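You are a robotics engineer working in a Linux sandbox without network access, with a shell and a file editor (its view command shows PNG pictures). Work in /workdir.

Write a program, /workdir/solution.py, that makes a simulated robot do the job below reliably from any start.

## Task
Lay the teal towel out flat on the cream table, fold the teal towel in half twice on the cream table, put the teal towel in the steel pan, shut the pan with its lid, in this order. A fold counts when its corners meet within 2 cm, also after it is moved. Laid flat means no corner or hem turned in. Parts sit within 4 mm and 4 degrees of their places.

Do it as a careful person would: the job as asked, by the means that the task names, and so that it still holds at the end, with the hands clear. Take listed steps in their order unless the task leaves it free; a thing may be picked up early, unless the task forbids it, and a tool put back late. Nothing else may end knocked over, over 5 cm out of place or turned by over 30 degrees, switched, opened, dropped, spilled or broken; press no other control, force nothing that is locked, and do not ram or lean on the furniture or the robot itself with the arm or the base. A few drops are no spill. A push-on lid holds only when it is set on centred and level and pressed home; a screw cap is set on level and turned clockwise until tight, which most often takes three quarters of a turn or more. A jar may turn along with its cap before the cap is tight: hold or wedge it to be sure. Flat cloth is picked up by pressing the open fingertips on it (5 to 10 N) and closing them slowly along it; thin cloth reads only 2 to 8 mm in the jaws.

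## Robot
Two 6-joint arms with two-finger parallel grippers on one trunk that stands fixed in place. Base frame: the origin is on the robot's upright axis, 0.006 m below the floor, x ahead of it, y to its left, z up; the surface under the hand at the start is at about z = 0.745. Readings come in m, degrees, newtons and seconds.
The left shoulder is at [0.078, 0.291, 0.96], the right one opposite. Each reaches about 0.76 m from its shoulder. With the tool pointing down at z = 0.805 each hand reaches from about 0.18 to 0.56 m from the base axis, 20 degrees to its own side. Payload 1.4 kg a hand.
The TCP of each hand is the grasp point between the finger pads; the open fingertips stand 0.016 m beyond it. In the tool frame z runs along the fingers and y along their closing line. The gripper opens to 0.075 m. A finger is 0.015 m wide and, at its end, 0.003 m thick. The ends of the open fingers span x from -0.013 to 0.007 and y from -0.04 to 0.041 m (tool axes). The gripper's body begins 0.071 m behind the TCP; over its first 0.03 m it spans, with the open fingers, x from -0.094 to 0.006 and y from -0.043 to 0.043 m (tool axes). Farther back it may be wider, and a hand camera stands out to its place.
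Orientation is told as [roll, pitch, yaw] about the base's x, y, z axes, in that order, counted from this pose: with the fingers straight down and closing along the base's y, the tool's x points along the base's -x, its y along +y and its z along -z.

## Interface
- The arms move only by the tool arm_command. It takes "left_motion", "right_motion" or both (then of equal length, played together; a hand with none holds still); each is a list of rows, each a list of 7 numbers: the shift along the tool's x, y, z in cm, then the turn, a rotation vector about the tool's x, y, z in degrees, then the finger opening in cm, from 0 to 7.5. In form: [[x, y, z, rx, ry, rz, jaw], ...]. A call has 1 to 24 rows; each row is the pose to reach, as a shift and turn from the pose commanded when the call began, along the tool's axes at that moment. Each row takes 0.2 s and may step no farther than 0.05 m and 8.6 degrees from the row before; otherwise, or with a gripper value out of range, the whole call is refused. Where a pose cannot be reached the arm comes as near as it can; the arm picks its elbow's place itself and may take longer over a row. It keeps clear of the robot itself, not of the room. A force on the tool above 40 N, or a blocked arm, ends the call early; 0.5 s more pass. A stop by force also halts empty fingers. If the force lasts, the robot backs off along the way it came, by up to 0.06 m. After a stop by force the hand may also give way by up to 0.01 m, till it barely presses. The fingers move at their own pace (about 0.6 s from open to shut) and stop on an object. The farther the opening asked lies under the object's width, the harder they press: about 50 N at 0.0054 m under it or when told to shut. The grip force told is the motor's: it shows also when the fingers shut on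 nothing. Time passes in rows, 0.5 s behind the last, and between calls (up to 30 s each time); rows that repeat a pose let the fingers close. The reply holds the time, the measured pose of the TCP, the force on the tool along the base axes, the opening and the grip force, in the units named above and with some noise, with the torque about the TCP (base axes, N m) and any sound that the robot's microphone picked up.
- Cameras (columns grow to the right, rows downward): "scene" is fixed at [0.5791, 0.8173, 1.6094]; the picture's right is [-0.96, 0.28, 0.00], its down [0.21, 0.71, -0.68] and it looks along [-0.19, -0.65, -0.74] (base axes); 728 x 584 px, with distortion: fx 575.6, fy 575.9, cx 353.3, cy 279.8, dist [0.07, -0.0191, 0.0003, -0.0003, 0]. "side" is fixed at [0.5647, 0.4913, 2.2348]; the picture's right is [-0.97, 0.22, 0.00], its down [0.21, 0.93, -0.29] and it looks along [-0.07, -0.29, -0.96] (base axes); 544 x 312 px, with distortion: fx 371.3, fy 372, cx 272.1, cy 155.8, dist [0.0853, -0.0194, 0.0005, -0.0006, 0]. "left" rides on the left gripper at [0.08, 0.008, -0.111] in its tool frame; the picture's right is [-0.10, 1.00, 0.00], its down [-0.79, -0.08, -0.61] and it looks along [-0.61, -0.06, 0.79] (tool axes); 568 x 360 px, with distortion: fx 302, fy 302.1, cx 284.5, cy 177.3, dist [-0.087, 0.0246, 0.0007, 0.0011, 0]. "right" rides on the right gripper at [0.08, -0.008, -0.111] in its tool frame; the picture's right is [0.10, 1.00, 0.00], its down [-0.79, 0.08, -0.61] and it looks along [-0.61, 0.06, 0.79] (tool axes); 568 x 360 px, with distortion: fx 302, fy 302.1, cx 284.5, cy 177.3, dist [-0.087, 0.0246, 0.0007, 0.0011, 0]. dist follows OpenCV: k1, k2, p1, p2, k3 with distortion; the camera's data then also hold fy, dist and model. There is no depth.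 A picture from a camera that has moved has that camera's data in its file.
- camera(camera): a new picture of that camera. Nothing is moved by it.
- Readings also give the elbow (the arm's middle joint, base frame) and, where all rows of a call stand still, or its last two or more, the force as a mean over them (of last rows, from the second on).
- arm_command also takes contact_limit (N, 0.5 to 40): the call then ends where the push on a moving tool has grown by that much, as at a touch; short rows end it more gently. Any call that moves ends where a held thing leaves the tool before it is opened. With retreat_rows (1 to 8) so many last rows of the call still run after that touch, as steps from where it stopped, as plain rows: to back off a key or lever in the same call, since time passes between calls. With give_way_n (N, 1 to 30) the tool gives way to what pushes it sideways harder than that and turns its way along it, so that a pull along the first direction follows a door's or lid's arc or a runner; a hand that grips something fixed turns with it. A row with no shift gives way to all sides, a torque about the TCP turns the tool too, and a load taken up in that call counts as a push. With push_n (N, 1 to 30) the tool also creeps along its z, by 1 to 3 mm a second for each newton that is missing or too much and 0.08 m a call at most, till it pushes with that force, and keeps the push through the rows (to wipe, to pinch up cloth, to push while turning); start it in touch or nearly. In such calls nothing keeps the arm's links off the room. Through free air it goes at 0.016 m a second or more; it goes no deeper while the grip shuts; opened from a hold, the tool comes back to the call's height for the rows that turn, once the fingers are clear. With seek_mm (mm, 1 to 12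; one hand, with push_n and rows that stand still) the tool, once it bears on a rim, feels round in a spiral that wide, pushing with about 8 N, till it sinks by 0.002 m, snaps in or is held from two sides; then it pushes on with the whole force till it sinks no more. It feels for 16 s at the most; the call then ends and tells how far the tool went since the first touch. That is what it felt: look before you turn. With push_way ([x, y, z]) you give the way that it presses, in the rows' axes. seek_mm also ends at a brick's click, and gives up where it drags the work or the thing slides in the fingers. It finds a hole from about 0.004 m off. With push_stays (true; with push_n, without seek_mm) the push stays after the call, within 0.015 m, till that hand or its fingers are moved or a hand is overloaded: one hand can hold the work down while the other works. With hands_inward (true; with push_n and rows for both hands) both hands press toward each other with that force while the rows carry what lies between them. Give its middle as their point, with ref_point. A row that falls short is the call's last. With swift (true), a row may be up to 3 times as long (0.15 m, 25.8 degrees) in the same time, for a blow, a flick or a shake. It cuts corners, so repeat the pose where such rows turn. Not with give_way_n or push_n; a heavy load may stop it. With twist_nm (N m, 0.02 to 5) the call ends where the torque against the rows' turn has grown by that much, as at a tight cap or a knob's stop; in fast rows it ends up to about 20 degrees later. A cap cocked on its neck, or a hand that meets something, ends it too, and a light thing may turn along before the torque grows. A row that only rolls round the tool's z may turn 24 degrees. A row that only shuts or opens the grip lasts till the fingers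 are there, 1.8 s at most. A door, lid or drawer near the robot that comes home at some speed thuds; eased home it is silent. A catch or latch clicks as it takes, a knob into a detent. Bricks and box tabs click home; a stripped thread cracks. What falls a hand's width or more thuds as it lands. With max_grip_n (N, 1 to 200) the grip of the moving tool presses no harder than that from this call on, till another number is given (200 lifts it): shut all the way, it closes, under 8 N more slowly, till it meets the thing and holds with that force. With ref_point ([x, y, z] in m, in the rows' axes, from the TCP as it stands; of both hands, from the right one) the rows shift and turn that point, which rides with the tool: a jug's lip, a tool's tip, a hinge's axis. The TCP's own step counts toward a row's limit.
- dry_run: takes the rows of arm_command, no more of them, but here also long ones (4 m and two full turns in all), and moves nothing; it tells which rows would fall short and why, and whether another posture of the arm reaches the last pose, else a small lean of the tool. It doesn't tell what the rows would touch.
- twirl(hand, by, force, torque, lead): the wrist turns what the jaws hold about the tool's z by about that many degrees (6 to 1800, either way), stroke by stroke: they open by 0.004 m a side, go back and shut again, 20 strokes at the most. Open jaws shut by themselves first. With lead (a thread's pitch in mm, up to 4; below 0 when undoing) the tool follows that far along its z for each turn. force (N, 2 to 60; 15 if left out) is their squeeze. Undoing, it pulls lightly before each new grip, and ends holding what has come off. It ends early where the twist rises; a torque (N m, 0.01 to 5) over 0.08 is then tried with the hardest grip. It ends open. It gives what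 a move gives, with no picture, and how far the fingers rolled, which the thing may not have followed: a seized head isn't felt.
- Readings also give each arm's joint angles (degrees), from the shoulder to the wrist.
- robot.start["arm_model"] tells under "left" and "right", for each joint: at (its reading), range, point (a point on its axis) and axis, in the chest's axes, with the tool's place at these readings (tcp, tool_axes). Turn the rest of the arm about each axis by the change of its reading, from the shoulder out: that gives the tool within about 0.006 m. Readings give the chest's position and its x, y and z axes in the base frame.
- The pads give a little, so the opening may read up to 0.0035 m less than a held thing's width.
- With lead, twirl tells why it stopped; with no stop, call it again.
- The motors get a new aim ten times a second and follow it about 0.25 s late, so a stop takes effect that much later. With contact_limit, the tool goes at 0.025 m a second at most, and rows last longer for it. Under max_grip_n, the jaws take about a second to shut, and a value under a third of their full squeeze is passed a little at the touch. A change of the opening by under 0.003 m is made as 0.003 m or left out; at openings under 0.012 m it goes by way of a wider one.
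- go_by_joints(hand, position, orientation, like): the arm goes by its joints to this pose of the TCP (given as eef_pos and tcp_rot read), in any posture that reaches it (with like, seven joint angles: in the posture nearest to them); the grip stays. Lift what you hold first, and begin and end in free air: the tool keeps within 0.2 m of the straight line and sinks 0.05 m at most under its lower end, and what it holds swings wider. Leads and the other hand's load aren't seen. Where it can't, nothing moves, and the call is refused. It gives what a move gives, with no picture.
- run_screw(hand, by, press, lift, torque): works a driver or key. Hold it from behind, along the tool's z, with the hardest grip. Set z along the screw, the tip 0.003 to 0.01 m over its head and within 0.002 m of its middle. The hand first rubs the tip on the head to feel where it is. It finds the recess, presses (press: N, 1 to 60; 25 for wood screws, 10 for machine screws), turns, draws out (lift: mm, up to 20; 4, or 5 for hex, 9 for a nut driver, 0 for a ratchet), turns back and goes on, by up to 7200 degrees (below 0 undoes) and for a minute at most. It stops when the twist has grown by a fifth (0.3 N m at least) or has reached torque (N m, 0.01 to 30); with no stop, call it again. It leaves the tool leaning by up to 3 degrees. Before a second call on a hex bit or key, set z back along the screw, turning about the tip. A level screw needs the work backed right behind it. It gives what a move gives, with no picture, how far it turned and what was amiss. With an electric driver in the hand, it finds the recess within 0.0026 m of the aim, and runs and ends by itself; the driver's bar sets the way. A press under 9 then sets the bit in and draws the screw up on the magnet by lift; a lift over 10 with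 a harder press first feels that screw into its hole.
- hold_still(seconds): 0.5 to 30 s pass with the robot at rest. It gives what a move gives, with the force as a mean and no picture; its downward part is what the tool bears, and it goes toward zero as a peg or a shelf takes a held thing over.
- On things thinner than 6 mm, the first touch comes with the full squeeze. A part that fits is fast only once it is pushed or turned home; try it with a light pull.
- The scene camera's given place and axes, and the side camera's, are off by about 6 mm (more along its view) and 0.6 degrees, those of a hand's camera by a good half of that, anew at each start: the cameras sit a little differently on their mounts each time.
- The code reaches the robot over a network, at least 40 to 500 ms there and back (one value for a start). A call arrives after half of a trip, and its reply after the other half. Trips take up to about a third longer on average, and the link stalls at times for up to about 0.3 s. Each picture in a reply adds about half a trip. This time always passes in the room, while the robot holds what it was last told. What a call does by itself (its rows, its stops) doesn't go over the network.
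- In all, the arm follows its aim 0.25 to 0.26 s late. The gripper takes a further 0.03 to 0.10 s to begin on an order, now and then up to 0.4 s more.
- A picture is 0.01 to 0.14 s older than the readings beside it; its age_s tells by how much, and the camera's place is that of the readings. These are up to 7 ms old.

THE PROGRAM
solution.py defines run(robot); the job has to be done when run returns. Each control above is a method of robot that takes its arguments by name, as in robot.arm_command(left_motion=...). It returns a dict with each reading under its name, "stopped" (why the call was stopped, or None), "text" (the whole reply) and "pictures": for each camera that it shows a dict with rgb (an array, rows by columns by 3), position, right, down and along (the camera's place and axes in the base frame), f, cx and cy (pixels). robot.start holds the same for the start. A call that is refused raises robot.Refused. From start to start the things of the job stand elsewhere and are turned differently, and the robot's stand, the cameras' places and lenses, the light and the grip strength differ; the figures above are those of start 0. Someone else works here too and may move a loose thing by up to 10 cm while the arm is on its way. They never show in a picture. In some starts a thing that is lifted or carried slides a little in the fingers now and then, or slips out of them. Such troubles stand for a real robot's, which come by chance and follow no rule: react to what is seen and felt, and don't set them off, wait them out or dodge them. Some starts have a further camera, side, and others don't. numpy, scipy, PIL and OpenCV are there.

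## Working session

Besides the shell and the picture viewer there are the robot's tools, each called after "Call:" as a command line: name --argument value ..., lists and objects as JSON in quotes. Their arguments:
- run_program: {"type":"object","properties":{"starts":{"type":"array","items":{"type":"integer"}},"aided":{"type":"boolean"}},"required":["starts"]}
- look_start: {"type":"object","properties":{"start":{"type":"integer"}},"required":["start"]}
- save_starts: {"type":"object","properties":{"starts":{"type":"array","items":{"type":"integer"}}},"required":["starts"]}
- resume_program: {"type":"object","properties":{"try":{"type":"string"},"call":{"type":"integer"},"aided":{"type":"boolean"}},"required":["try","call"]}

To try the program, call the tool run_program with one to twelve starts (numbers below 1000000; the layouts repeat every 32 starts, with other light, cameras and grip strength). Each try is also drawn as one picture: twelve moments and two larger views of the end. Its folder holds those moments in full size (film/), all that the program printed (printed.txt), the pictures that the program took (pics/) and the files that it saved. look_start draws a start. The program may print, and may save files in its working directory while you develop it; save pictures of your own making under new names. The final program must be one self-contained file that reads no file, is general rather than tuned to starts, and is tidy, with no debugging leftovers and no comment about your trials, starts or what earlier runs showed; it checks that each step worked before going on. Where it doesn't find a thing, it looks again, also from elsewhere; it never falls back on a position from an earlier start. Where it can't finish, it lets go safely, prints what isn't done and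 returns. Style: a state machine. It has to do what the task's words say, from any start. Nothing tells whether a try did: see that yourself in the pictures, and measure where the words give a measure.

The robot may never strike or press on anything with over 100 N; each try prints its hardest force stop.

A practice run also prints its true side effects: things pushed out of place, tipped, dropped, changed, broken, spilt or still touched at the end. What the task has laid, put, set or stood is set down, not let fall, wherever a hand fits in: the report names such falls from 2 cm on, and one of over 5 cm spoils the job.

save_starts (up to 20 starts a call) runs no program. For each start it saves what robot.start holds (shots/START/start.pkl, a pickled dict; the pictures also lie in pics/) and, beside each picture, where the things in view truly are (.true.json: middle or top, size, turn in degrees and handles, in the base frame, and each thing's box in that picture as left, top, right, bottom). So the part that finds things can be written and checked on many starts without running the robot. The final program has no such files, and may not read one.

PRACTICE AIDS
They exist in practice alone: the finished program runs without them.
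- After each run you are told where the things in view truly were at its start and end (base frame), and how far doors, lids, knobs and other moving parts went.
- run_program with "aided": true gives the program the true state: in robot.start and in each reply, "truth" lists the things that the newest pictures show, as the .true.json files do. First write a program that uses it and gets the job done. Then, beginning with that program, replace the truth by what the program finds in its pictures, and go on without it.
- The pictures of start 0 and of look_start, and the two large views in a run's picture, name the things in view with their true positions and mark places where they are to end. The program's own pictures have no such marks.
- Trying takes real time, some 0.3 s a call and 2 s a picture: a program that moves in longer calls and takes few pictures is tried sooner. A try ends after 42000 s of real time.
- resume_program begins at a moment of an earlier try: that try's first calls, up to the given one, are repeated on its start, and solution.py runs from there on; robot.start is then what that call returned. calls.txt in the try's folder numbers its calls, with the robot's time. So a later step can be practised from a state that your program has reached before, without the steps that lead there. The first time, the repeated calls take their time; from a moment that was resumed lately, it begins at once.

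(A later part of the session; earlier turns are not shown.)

View /workdir/dev/t.png

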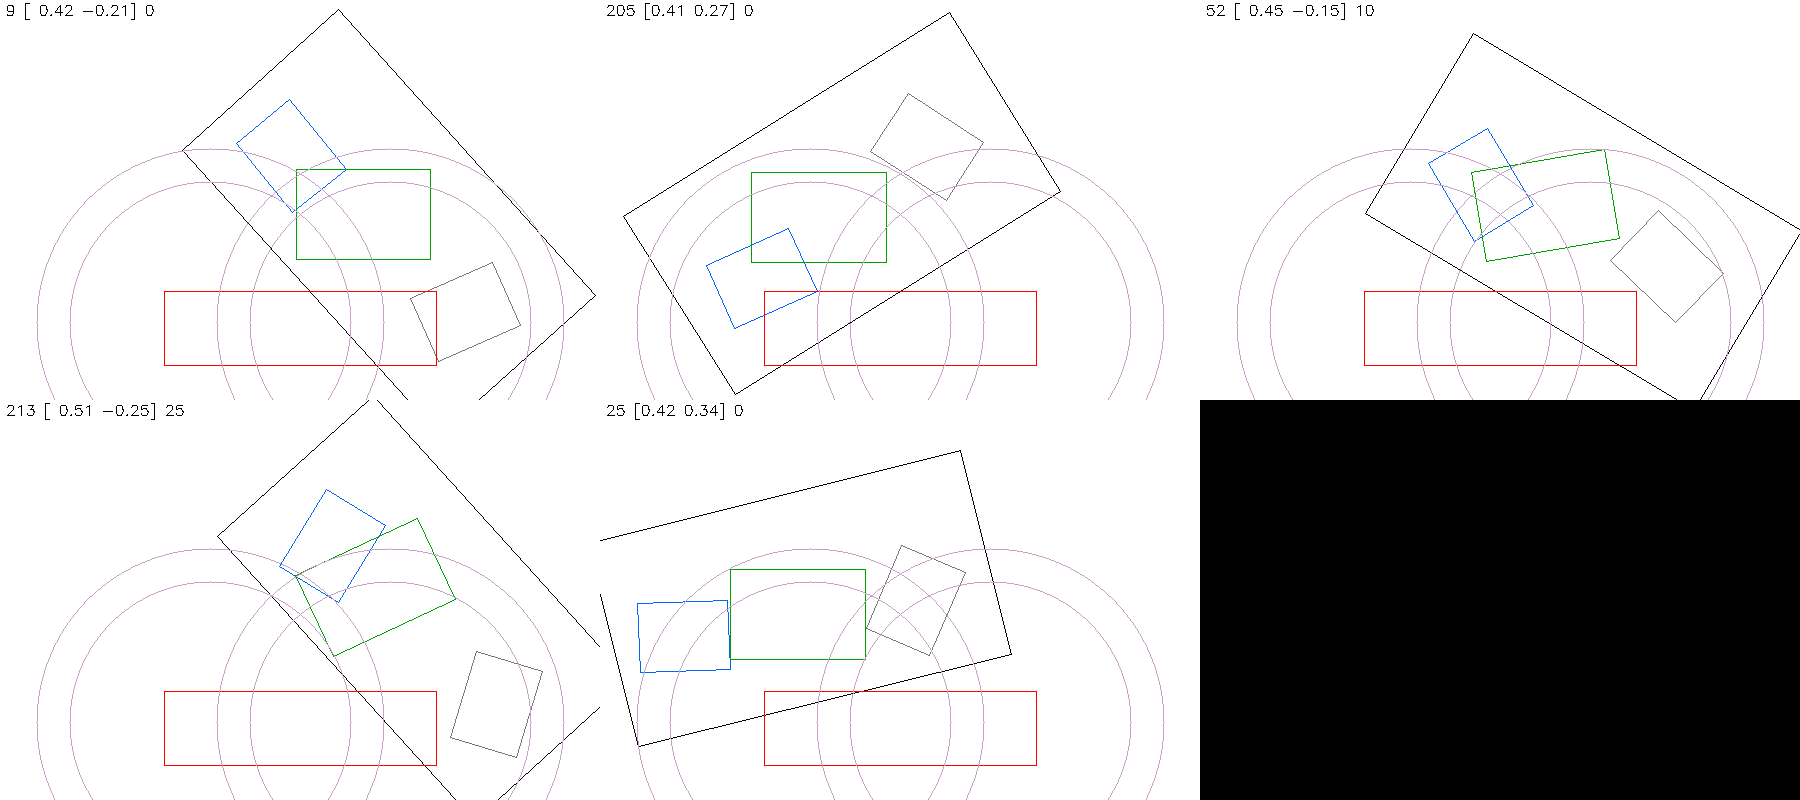

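```bash
cd /workdir && wc -l src/*.py && cat src/80_job.py
```

```text
    24 src/00_head.py
   198 src/10_geometry.py
    94 src/20_camera.py
   208 src/30_rigid.py
    62 src/32_table.py
   126 src/35_outline.py
    56 src/37_stack.py
    90 src/40_calibration.py
   236 src/50_body.py
   235 src/60_world.py
   260 src/70_cloth.py
   132 src/72_bundle.py
   288 src/75_lid.py
   566 src/80_job.py
  2575 total


# ---------------------------------------------------------------- the job

class State(Enum):
    CALIBRATE = auto()
    CLEAR_SITE = auto()
    INSPECT = auto()
    GRAB = auto()
    TAKE_TAIL = auto()
    HAND_OVER = auto()
    STRETCH = auto()
    TAKE_FLAP = auto()
    TAKE_HEM = auto()
    LAY_OUT = auto()
    SMOOTH = auto()
    FOLD_ONCE = auto()
    UNFOLD = auto()
    FOLD_AGAIN = auto()
    CHECK_FOLD = auto()
    DRAG_NEAR = auto()
    STOW = auto()
    CHECK_PAN = auto()
    FETCH_LID = auto()
    SHUT_PAN = auto()
    CHECK_LID = auto()
    FREE_LID = auto()
    RECOVER = auto()
    GIVE_UP = auto()
    DONE = auto()


class Job:
    """The state machine. Each state is the method of its name, which gives the next state."""

    MOST_VISITS, MOST_SECONDS = 120, 7000
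    MOST_OFFSET, MOST_SPREAD = 0.0135, 0.0195  # between corners, after the first and after the second fold
    LEAST_HANG, DIAGONAL_HANG = 0.27, 0.445

    def __init__(self, robot):
        self.body = Body(robot)
        self.scene = Scene(self.body)
        self.hands = Hands(self.body, self.scene)
        self.bundle = Bundle(self.body, self.scene, self.hands)
        self.lid = Lid(self.body, self.scene, self.hands)
        self.state = State.CALIBRATE
        self.visits = Counter()
        self.failures = []        # the states that have failed since the last fold, in their order
        self.site = None          # where the towel is worked on
        self.shape = None         # the towel as it was last inspected
        self.folds = 0            # how many folds it should have
        self.holder = None        # the hand that has held it longer
        self.hang = 0.0           # how far it hung from that hand
        self.tails = 0            # how many lowest corners were taken since it was picked up
        self.hems = []            # the long sides by which it has been laid out: 1 the far one, -1 the near one
        self.end = -1             # at which end the four corners were brought together: 1 the left one, -1 the right one
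        self.laid = None          # the place of the twice folded towel; its x axis points to the side with the hems
        self.covered = {}         # where each hand saw its lower corners before the others were laid on them
        self.missed = []          # where the towel was last tried to be picked up
        self.smoothed = self.stowed = False

    def run(self):
        while self.state is not State.DONE:
            self.visits[self.state] += 1
            if self.visits[self.state] > self.MOST_VISITS or self.body.readings["t"] > self.MOST_SECONDS + 1000 * self.stowed:
                self.state = State.GIVE_UP
            try:
                self.state = getattr(self, self.state.name.lower())()
            except StepFailed as failure:
                print(f"{self.state.name}: {failure}")
                self.failures.append(self.state)
                self.state = State.RECOVER

    # ---- helpers

    def both(self, *steps, aside=0.0):
        """Ways for both hands from steps of (x on the site, height, span between the hands), no farther than they reach."""
        def places(x, height, span):
            pair = {hand: self.site.to_base([x, aside + SIDE[hand] * span / 2, height]) for hand in HANDS}
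            too_far = x > -0.1 and any(length(pair[hand] - SHOULDER[hand]) > 0.71 for hand in HANDS)
            return places(x - 0.01, height, span) if too_far else pair

        return {hand: np.array([places(*step)[hand] for step in steps]) for hand in HANDS}

    def pointing(self, degrees):
        """Yaws that make held corners point outward, by that angle from straight ahead."""
        return {hand: self.site.yaw + SIDE[hand] * degrees * DEG + self.hands.corner_yaw[hand] for hand in HANDS}

    def outline(self, pictures, height, whole=False):
        return Outline(pictures, self.scene.table_z + height, self.site.p, 0.65, whole)

    def side_view(self, hand, stack):
        """The same layers as seen from low down beyond their end, where the lowest one shows; None if they can't be."""
        picture = self.scene.low_view(hand, stack.corner, stack.out)
        with suppress(StepFailed):
            return picture and Stack(picture, self.scene.table_z + 0.003, stack.corner, stack.out, stack.side)

    def pair(self, hand, corner, out, side, radius=0.05):
        """The outer of two corners that the first fold has brought together, and how far inward of it the other is."""
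        above = Stack(self.scene.close_view(hand, corner), self.scene.table_z + 0.008, corner, out, side, radius)
        corner, offset, low = above.corner, np.ptp(above.corners(0.024, CLOTH / 2) @ side), self.side_view(hand, above)
        dbg_pair(above.corner, out, side, offset, low and low.notch())
        if low:
            corner, offset = corner + side * ((low.corner - corner) @ side) / 2, max(offset, low.notch())
        return corner, offset

    def corner_spread(self, shape):
        """How far apart the four corners of the twice folded towel are, as most of three looks from above show."""
        corner, out, stacks = shape.corners[1, self.end], self.end * shape.along, []
        self.laid = level_pose(corner - TOWEL_HALF / 2 @ [shape.across, out], self.scene.table_z, shape.yaw)
        hand, tilt = self.scene.nearer_hand(corner), 0.0 if self.in_pan() else 0.15
        for slant in (tilt * out - 0.12 * shape.across, -0.05 * out, tilt * out + 0.1 * shape.across):
            stacks.append(Stack(self.scene.close_view(hand, corner, slant), self.scene.table_z + 0.014, corner, out, shape.across))
        gap = np.median([spread(np.vstack([stack.corners(0.045, 0.01), *self.covered.get(hand, [])])) for stack in stacks])
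        low = None if self.in_pan() else self.side_view(HANDS[self.end < 0], stacks[-1])
        dbg("stacks", [mm(spread(stack.corners(0.045, 0.01))) for stack in stacks], [mm(stack.notch()) for stack in stacks], [mm(length(stack.slant) / 10) for stack in stacks])
        dbg_stack(gap, shape, self.end, stacks[-1].notch(), low and low.notch(), 0)
        self.covered = {}
        return max(gap, (low or stacks[-1]).notch())

    def in_pan(self):
        return outside(self.scene.places["pan"], OUTER_HALF, self.laid.p[:2]) < 0

    def pinch_hem(self, hem):
        """Pinch both corners of a long side."""
        self.hems.append(hem)
        for hand in HANDS:
            out = unit(hem * self.shape.across + SIDE[hand] * self.shape.along)
            self.hands.pinch_tip(hand, self.shape.corners[hem, SIDE[hand]], out)

    def begin_anew(self):
        self.folds, self.hems = 0, []
        return State.INSPECT

    def hanging_length(self, hand):
        """How far the towel hangs down from a hand, as the other hand sees it; the scene camera adds depth."""
        body, tip, other = self.body, self.body.tip(hand), OTHER[hand]
        body.travel({other: np.r_[bearing(tip - SHOULDER[other]), WATCHING]}, JAW_OPEN)
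        body.wait(1.0)
        pictures, grid = [body.look(name) for name in ("scene", other)], plan_grid(tip, 0, 0.12, 0.008)
        depth = (grid - tip[:2]) @ unit((tip - pictures[1].camera.p)[:2])
        for drop in np.arange(0.52, 0.15, -0.005):
            afar, close = (sample(p.towel, p.project(at_height(grid, tip[2] - drop))) > 0 for p in pictures)
            if np.sum(close & (afar & (depth < 0.06) | (np.abs(depth + 0.03) < 0.01))) >= 4:
                dbg("hang", mm(drop), mm(tip - true_corners()[true_corners()[:, 2].argmin()]))
                return max(drop, self.LEAST_HANG)
        return self.LEAST_HANG

    # ---- states: getting ready

    def calibrate(self):
        self.scene.calibrate()
        return State.CLEAR_SITE

    def clear_site(self):
        """Choose where to work, and move the lid aside if it is in the way."""
        scene = self.scene
        picture = scene.overview((scene.places["lid"].p + scene.places["pan"].p) / 2)
        self.site = choose_site(scene.table, scene.places["pan"])
        move = self.lid.plan_parking(self.site, self.outline(scene.showing_towel([picture]), 0.025, whole=True))
        if move is None:
            return State.INSPECT
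        self.lid.shift(move)
        return State.CLEAR_SITE

    def inspect(self):
        """See how the towel lies, and decide from that what comes next."""
        scene, site = self.scene, self.site
        pictures = [scene.overview(site.p)]
        if self.folds < 2:
            pictures += [scene.view(hand, site.to_base([-0.03, SIDE[hand] * 0.14, 0]), 0.4) for hand in HANDS]
        else:
            pictures += [scene.view("right", self.laid.p, 0.4)]
        pictures = scene.showing_towel(pictures)

        def shape_seen(beside=None):
            return Shape(scene.survey(pictures, CLOTH / 2 * 2 ** self.folds, site.p, beside), site.yaw)

        self.shape = shape = shape_seen(scene.places["pan"] if self.folds or self.hems else None)
        dbg_shape(shape)
        self.folds = next((folds for folds in range(self.folds, 0, -1) if shape.is_neat(folds)), 0)
        if self.folds == 2:
            return State.CHECK_FOLD
        if self.folds == 1:
            return State.UNFOLD if self.failures.count(State.FOLD_AGAIN) > 1 else State.FOLD_AGAIN
        if length(choose_site(scene.table, scene.places["pan"]).p - site.p) > 0.025:
            return State.CLEAR_SITE
        if abs(shape.yaw - site.yaw) < 20 * DEG:
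            if not self.smoothed and shape.outline.area > 0.112 and min(shape.widths) < 0.285:
                return State.SMOOTH
            if shape.is_neat(0):
                return State.FOLD_ONCE
        if abs(shape.yaw - site.yaw) < 45 * DEG and shape.open_hem(self.hems):
            return State.TAKE_HEM
        self.shape = shape_seen()
        return State.GRAB

    # ---- states: spreading the towel

    def grab(self):
        """Pinch the heap where it sticks out and a hand gets at it easily; failing that, anywhere."""
        outline, hands = self.shape.outline, self.hands
        tips = [outline.tip(heading(angle)) for angle in np.arange(0, 360, 30) * DEG]
        inner = [(spot, None) for spot in outline.cells[::len(outline.cells) // 40 + 1] if outline.angle_at(spot, 0.025) > 6]

        def cost(option):
            hand, (spot, out) = option
            crowding = max(0.0, 0.06 - abs(outside(self.scene.places["pan"], OUTER_HALF, spot)))
            overhang = max(0.0, outside(self.scene.table, TABLE_HALF, spot) + 0.02)
            return (0.1 * outline.angle_at(spot) + (out is None) + abs(length(spot - SHOULDER[hand][:2]) - 0.36)
                    + 5 * (crowding + overhang + max(0.0, 0.26 - spot[0]))
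                    + 0.6 * sum(length(spot - tried) < 0.05 for tried in self.missed))

        for hand, (spot, out) in sorted(itertools.product(HANDS, tips + inner), key=cost):
            if hands.gets_at(hand, spot if out is None else spot - 0.04 * out):
                self.missed.append(spot)
                self.body.travel({OTHER[hand]: rest_posture(OTHER[hand], 10 * DEG)})
                if out is None:
                    hands.pinch_spot(hand, spot)
                else:
                    hands.pinch_tip(hand, spot, out)
                self.holder, self.tails, self.missed, self.hems = hand, 0, [], []
                return State.TAKE_TAIL
        raise StepFailed("the towel is out of reach")

    def take_tail(self):
        """Let the towel hang, trail its lowest corner out on the table, and pinch that with the other hand."""
        body, hands, site, hand, other = self.body, self.hands, self.site, self.holder, OTHER[self.holder]
        side, shoulder = SIDE[hand], SHOULDER[hand][:2]
        homeward = np.clip(-side * site.p[1] - 0.03, 0, 0.12)
        start, end = site.to_base([[-0.04, side * (y + homeward), 0] for y in (-0.17, 0.2)])[:, :2]
        start = shoulder + (start - shoulder) * min(1.0, 0.6 / length(start - shoulder))
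        way, middle = unit(end - start), 0.65 * start + 0.35 * end
        hands.carry({hand: [body.tip(hand) + UP * 0.05] + [at_height(middle, site.p[2] + z) for z in (0.36, 0.57)]},
                    0.5, self.pointing(135))
        self.hang = self.hanging_length(hand)
        body.travel({other: rest_posture(other, 15 * DEG)})
        travel = np.linspace(0, length(end - start), 4)
        heights = np.sqrt(np.maximum((self.hang + np.array([0.04, -0.03, -0.035, -0.035])) ** 2 - travel ** 2, 0.12 ** 2))
        path = np.column_stack([start + travel[:, None] * way, site.p[2] + heights])
        hands.carry({hand: np.vstack([path, at_height(end, site.p[2] + min(heights[-1], 0.19))])}, 0.6)

        def tail():
            return self.outline([self.scene.view(other, start + 0.08 * way, 0.33)], CLOTH, whole=True).tip(-way)

        self.tails += 1
        if self.hang > self.DIAGONAL_HANG or self.tails > 1:
            tip, out = tail()
            if length(tip - end) > 0.27:
                hands.pinch_lone_tip(other, tip, out)
                return State.STRETCH
        hands.carry({hand: [at_height(end + 0.02 * way, site.p[2] + 0.035)]})
        hands.let_go({hand: UP * 0.12})
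        body.travel({hand: rest_posture(hand, 15 * DEG)}, JAW_OPEN)
        hands.pinch_lone_tip(other, *tail())
        self.holder = other
        return State.TAKE_TAIL

    def hand_over(self):
        """Go on with the corner just taken, and give up the older grip."""
        old, new = self.holder, OTHER[self.holder]
        side = SIDE[old]
        self.hands.carry({new: self.site.to_base([[-0.04, -side * 0.05, 0.36]]),
                          old: self.site.to_base([[-0.04, side * 0.15, 0.36 - 0.4 * self.hang]])}, yaws=self.pointing(135))
        self.hands.let_go({old: self.site.axes @ [0, side * 0.09, 0.03]})
        self.body.travel({old: rest_posture(old, 10 * DEG)}, JAW_OPEN)
        self.holder = new
        return State.TAKE_TAIL

    def stretch(self):
        """Pull the towel taut between the hands: the span tells whether they hold opposite corners."""
        self.hands.carry(self.both((-0.06, 0.28, 0.3), (-0.11, 0.3, 0.36)), yaws=self.pointing(110))
        span = self.hands.tighten(0.55)
        dbg("span", span)
        if span > 0.465:
            return State.TAKE_FLAP
        if self.tails < 5:
            return State.HAND_OVER
        raise StepFailed("the hands don't get hold of opposite corners")

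    def take_flap(self):
        """Lay the towel down along its diagonal, and move one hand to the corner of the half that lies on top."""
        body, site = self.body, self.site
        span = length(body.tip("left") - body.tip("right"))
        self.hands.carry(self.both((-0.13, 0.25, span), (-0.03, 0.18, span), (0.14, 0.04, span)))
< truncated lines 302-304 >
...s["left"] - ends["right"])
        outs = {hand: unit(leftward(along) + SIDE[hand] * 0.25 * along) for hand in HANDS}
        tips = {hand: sum(ends.values()) / 2 + 0.185 * leftward(along) + SIDE[hand] * 0.097 * along for hand in HANDS}
        for hand in HANDS:
            with suppress(StepFailed):
                corner = outline.corner(outs[hand], tips[hand], 0.08)
                if np.all(length(outline.cut_off - corner) > 0.012):
                    tips[hand] = corner

        def contrast(hand):
            way = unit(ends[OTHER[hand]] - SIDE[hand] * 0.03 * along - tips[hand])
            return sum(hem_contrast(p, site.p[2] + 1.5 * CLOTH, tips[hand] + 0.14 * way, tips[hand] + 0.24 * way) for p in pictures)

        hand = max(HANDS, key=contrast)
        dbg("contrast", np.array([contrast(h) for h in HANDS], float))
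        self.hands.let_go({hand: site.axes @ [0, SIDE[hand] * 0.03, 0.1]})
        self.hands.pinch_tip(hand, tips[hand], outs[hand])
        self.hems = [-1]
        return State.LAY_OUT

    def take_hem(self):
        self.pinch_hem(self.shape.open_hem(self.hems))
        return State.LAY_OUT

    def lay_out(self):
        """Let the towel hang from a long side, draw it out over the table, and smooth the held corners."""
        hands, hem = self.hands, self.hems[-1]
        hands.carry(self.both((0, 0.2, 0.31), (0.03 - 0.14 * hem, 0.34, 0.33)), 0.6, self.pointing(90 - 45 * hem))
        span = hands.tighten(0.47)
        dbg("span", span)
        if not 0.33 < span < 0.43:
            raise StepFailed("the hands don't hold a long side")
        steps = ((-0.21, 0.3), (-0.2, 0.26), (-0.12, 0.23), (-0.02, 0.185), (0.075, 0.1), (0.15, 0.02))
        hands.carry(self.both(*[(0.035 + x * hem, height, span) for x, height in steps]), 0.5)
        hands.put_down({hand: (self.site.axes @ [hem * 0.03, SIDE[hand] * 0.025, 0])[:2] for hand in HANDS})
        self.smoothed = False
        return State.INSPECT

    def smooth(self):
        """Draw the corners of one long side outward, which takes the last ridges out."""
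        shape = self.shape
        side = 1 if self.site.from_base(at_height(shape.centre, 0))[0] < 0.01 else -1
        self.hands.smooth({hand: shape.corners[side, SIDE[hand]] - 0.022 * (side * shape.across + SIDE[hand] * shape.along) for hand in HANDS},
                          {hand: 0.035 * side * shape.across + 0.012 * SIDE[hand] * shape.along for hand in HANDS})
        self.smoothed = True
        return State.INSPECT

    # ---- states: folding

    def fold_once(self):
        """Lift the towel by the middles of its short sides, so that it hangs doubled, and draw it down on the table."""
        body, hands, site, corners = self.body, self.hands, self.site, self.shape.corners
        for hand in HANDS:
            hands.pinch_middle(hand, corners[-1, SIDE[hand]], corners[1, SIDE[hand]])
        span = length(body.tip("left") - body.tip("right"))
        room = {name: outside(place, OUTER_HALF, border(site.p, site.yaw, TOWEL_HALF)).min()
                for name, place in self.scene.places.items()}
        aside = -max(0.0, min(0.065 - room["lid"], room["pan"] - 0.012)) if site.p[1] > -0.05 else max(0.0, room["lid"] - 0.01)
        hands.carry(self.both((0.02, 0.12, span), (0.07, 0.2, span), aside=aside), 0.5,
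                    {hand: site.yaw - SIDE[hand] * np.pi / 2 for hand in HANDS})
        span = hands.tighten(0.46)
        # While the hems land, the fingers point ahead; else the upper layer, on the inside of the bend, comes out longer.
        steps = np.array([(0.14, 0.17, 80), (0.13, 0.14, 80), (0.06, 0.112, 80), (0.01, 0.075, 65), (-0.04, 0.035, 45), (-0.09, 0.02, 28)])
        nearer = np.clip(site.p[0] - 0.415, 0, 0.05)
        hands.carry(self.both(*[(x - nearer, height, span) for x, height, _ in steps], aside=aside), 0.4,
                    tipping=np.outer(steps[:, 2] * DEG, -site.axes[:, 1]))
        body.move({hand: [(None, 0.025), (None, 0.04)] + [(body.aimed_pose(hand).shifted(site.axes @ [x, SIDE[hand] * 0.005, z]), 0.04)
                                                          for x, z in ((-0.008, 0.02), (-0.008, 0.05), (0.02, 0.12))] for hand in HANDS}, 0.4)
        self.folds, self.failures, self.hems = 1, [], []
        return State.INSPECT

    def unfold(self):
        """Pinch the corners of the upper layer alone, to lay the doubled towel out again."""
        self.folds, self.hems = 0, []
        self.pinch_hem(1)
        if max(map(self.body.opening, HANDS)) > Hands.THICK:
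            raise StepFailed("the lower layer came along")
        return State.LAY_OUT

    def plan_second_fold(self):
        """The grip, how far it drags the towel so that the hands can work at the other end, and its tilt there."""
        hands, corners, options = self.hands, self.shape.corners, []
        stower = self.bundle.stower()
        for hand, lean in itertools.product(HANDS, (0, 6, -6, 12, 20)):
            grip = EndGrip(hand, int(SIDE[hand]), lean * DEG)
            out = unit(corners[1, grip.end] - corners[1, -grip.end])
            inward = grip.end * leftward(out)
            if hands.can_take(grip, corners[1, grip.end] + inward * grip.FROM_CORNER, out):
                for drag in np.arange(0.03, 0.36, 0.01):
                    corner = corners[1, -grip.end] + out * drag
                    crease = corner + out * TOWEL_HALF[1] + np.outer(np.linspace(0, TOWEL_HALF[0], 8), inward)
                    room = min(outside(place, OUTER_HALF, crease).min() for place in self.scene.places.values())
                    cost = 1.5 * abs(lean) + 600 * max(0.0, 0.012 - room) + 10 * drag
                    options += [(cost + (tilt + 40) ** 2 / 35 + 12 * (taker != stower), grip, out, inward, corner, tilt, taker)
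                                for tilt in range(-40, -9, 5) for taker in (stower, hand)]
        for _, grip, out, inward, corner, tilt, taker in sorted(options, key=lambda option: option[0]):
            place = level_pose(corner + TOWEL_HALF / 2 @ [inward, out] + 0.015 * unit(corner - SHOULDER[taker][:2]), self.scene.table_z, bearing(-inward))
            if (hands.can_lay(grip, corner + inward * grip.FROM_CORNER - 0.005 * out, 0.024, bearing(out), tilt)
                    and any(self.bundle.grips(taker, -grip.end, place))):
                return grip, out, corner, tilt
        raise StepFailed("the towel lies out of reach for the second fold")

    def fold_again(self):
        """Lay one end of the doubled towel on the other."""
        body, scene, hands, corners = self.body, self.scene, self.hands, self.shape.corners
        grip, out, target, tilt = self.plan_second_fold()
        hand, other, inward, angle = grip.hand, OTHER[grip.hand], grip.end * leftward(out), bearing(out)
        corner, upper_offset = self.pair(hand, corners[1, grip.end], out, -inward)
        if upper_offset > self.MOST_OFFSET:
            return State.UNFOLD
        hands.take_end(grip, corner, out)
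        dbg_held(hand, out)
        start, top = body.tip(hand)[:2], target + inward * grip.FROM_CORNER + out * 0.3
        hands.carry_end(grip, [(start, 0.025, angle, grip.TILT), (start + out * 0.04, 0.02, angle, grip.TILT),
                               (0.7 * start + 0.3 * top + out * 0.03, 0.11, angle, 20), (top, 0.21, angle, 0)], 0.5)
        target, lower_offset = self.pair(other, target, -out, -inward, 0.11)
        body.travel({other: rest_posture(other, 10 * DEG)})

        def descent(*steps):
            goal = grip.letting_go(target + inward * (lower_offset - upper_offset) / 2, out, body.opening(hand))
            return [(goal + out * way, height, angle, share * tilt) for way, height, share in steps]

        hands.carry_end(grip, [(top, 0.21, angle, 0), *descent((0.128, 0.14, 0.6), (0.055, 0.075, 1))], 0.4)
        # The last of the way goes by this hand's own camera, which errs as its fingers do.
        before = target
        with suppress(StepFailed):
            seen = self.outline([scene.without_walls(body.look(hand))], 1.6 * CLOTH).corner(-out - inward, target, 0.035)
            target = seen if length(seen - target) < 0.018 else target
        dbg("fold2", hand, round(grip.lean / DEG), tilt, mm(target), "shift", mm([(target - before) @ -out, (target - before) @ -inward]), "open", body.opening(hand))
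        hands.carry_end(grip, descent((0.048, 0.07, 1), (0.013, 0.04, 1), (0, 0.024, 1)), 0.4)
        dbg_held(hand, out)
        hands.release(hand, -out, ((0, 0.01), (0, 0.01), (0.02, 0.014), (0.025, 0.08)), 0.03)
        self.folds, self.failures, self.end = 2, [], -grip.end
        self.covered = {name: [seen, seen + inward * lower_offset] for name, seen in ((other, before), (hand, target))}
        self.laid = level_pose(target + TOWEL_HALF / 2 @ [inward, out], scene.table_z, bearing(-inward))
        return State.INSPECT

    def check_fold(self):
        return State.STOW if self.corner_spread(self.shape) < self.MOST_SPREAD else self.begin_anew()

    # ---- states: the pan

    def drag_near(self):
        """Draw the folded towel to where the hand that can reach the pan gets at it."""
        grip, goal = self.bundle.plan_drag(self.end, self.laid)
        dbg("drag", grip, mm(goal.p - self.laid.p), round(goal.yaw / DEG))
        self.bundle.drag(grip, self.laid, goal)
        self.laid = goal
        return State.INSPECT

    def stow(self):
        """Carry the folded towel by its open corner, and lay it down along the pan."""
        bundle = self.bundle
        self.scene.find("pan")
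        plan = bundle.plan(bundle.grips(bundle.stower(), self.end, self.laid))
        if plan is None:
            return State.DRAG_NEAR
        grip, goal, poses = plan
        dbg("stow", grip, mm(goal.p), round(goal.yaw / DEG), round(bundle.landing(grip, goal)[0]))
        place = bundle.take(grip, self.laid)
        if self.body.opening(grip.hand) < bundle.FULL:
            bundle.let_go(grip)
            raise StepFailed("the fingers didn't get hold of all layers")
        self.folds = 0
        bundle.lift(grip, place, poses[0])
        if self.scene.has_moved("pan"):
            plan = bundle.plan([grip])
            if plan is None:
                raise StepFailed("the pan has been moved")
            _, goal, poses = plan
        bundle.lay(grip, poses)
        dbg_end("off", grip, goal)
        self.laid, self.folds = goal, 2
        return State.CHECK_PAN

    def check_pan(self):
        """All of the towel has to lie inside the pan, still folded."""
        scene = self.scene
        pan = scene.find("pan")
        pictures = [scene.without_walls(scene.view("right", pan.p + self.laid.axes[:, 0] * x, 0.42)) for x in (-0.05, 0.06)]
        shape = Shape(self.outline(pictures, 2 * CLOTH), self.laid.yaw)
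        dbg_shape(shape)
        dbg("inpan", mm(self.laid.from_base(at_height(shape.centre, 0))[:2] * [1, self.end]), round(wrap(shape.yaw - self.laid.yaw) / DEG) * self.end, len(shape.outline.cut_off))
        if outside(pan, OUTER_HALF, shape.outline.cells).max() < 0 and shape.is_neat(2) and self.corner_spread(shape) < self.MOST_SPREAD:
            return State.FETCH_LID
        return self.begin_anew()

    def fetch_lid(self):
        """Bring the lid to where one hand can take it to the pan with ease."""
        self.stowed = True
        self.scene.find("lid")
        direct = self.lid.plan_to_pan()
        if direct and (direct.cost < 0.8 or direct.hand == self.scene.nearer_hand(direct.goal.p)):
            return State.SHUT_PAN
        self.lid.shift(self.lid.plan_relay())
        return State.FETCH_LID

    def shut_pan(self):
        self.body.travel({"left": rest_posture("left", 30 * DEG)})
        self.scene.find("pan")
        move = self.lid.plan_to_pan()
        if move is None:
            return State.FETCH_LID
        self.lid.shut(move)
        return State.CHECK_LID

    def check_lid(self):
        """The lid was felt to sink home; see that it has stayed there, and take the hands clear."""
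        knob = self.lid.knob_over_pan()
        dbg_final()
        if knob is not None and length((knob - self.scene.places["pan"].p)[:2]) > 0.025:
            return State.FREE_LID
        for hand in HANDS:
            self.body.draw_in(hand)
        return State.DONE

    def free_lid(self):
        """If the lid has come to lie on the pan without being seated, take it back to the table."""
        knob = None if self.lid.lies_on_table() else self.lid.knob_over_pan()
        if knob is not None:
            pan = self.scene.places["pan"].p
            self.lid.take_off(knob, pan + 0.39 * unit(at_height([0.4, 0.1] - pan[:2], 0)))
        return State.FETCH_LID

    # ---- states: when something went wrong

    def recover(self):
        """Put down what is held, draw the arms in, and go on from what has been done so far."""
        self.free_hands()
        if self.scene.table is None:
            return State.CALIBRATE
        if self.stowed:
            return State.FREE_LID
        failed = self.failures[-1]
        if self.failures.count(failed) % 3 == 0:
            self.begin_anew()
        if self.folds == 0:
            return State.CLEAR_SITE
        return State.CHECK_PAN if self.folds == 2 and self.in_pan() else State.INSPECT

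    def give_up(self):
        self.free_hands()
        steps = ("lay the towel out flat and fold it", "fold it again", "put it in the pan", "shut the pan")
        print("Not done: " + "; ".join(steps[self.folds + self.stowed:]))
        return State.DONE

    def free_hands(self):
        """First the empty hands, so that they are out of the way of the others."""
        body = self.body
        holding = [hand for hand in HANDS if body.holds(hand)]
        self.withdraw([hand for hand in HANDS if hand not in holding])
        with suppress(StepFailed):
            if holding and body.opening(holding[0]) > Lid.KNOB_WIDTHS[0]:
                self.lid.put_back(holding[0])
            elif holding:
                self.put_back(holding)
        self.withdraw(holding)

    def raised(self, hand, height):
        """The place of the fingertips, if they rise to at least that height."""
        tip = self.body.tip(hand)
        return at_height(tip, max(tip[2], self.scene.table_z + height))

    def withdraw(self, hands):
        for hand in hands:
            with suppress(StepFailed):
                self.hands.let_go({hand: self.raised(hand, 0.16) - self.body.tip(hand)})
        for hand in hands:
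            self.body.draw_in(hand)

    def put_back(self, holding):
        """Lay the towel down on the site."""
        ways = self.both(*(((0, 0.45, -0.2), (0, 0.03, 0.26)) if len(holding) == 1 else
                           ((-0.02, 0.3, 0.24), (0.02, 0.03, 0.24))))
        self.hands.carry({hand: np.vstack([self.raised(hand, 0.1), ways[hand]]) for hand in holding}, 0.5)


def run(robot):
    Job(robot).run()
```

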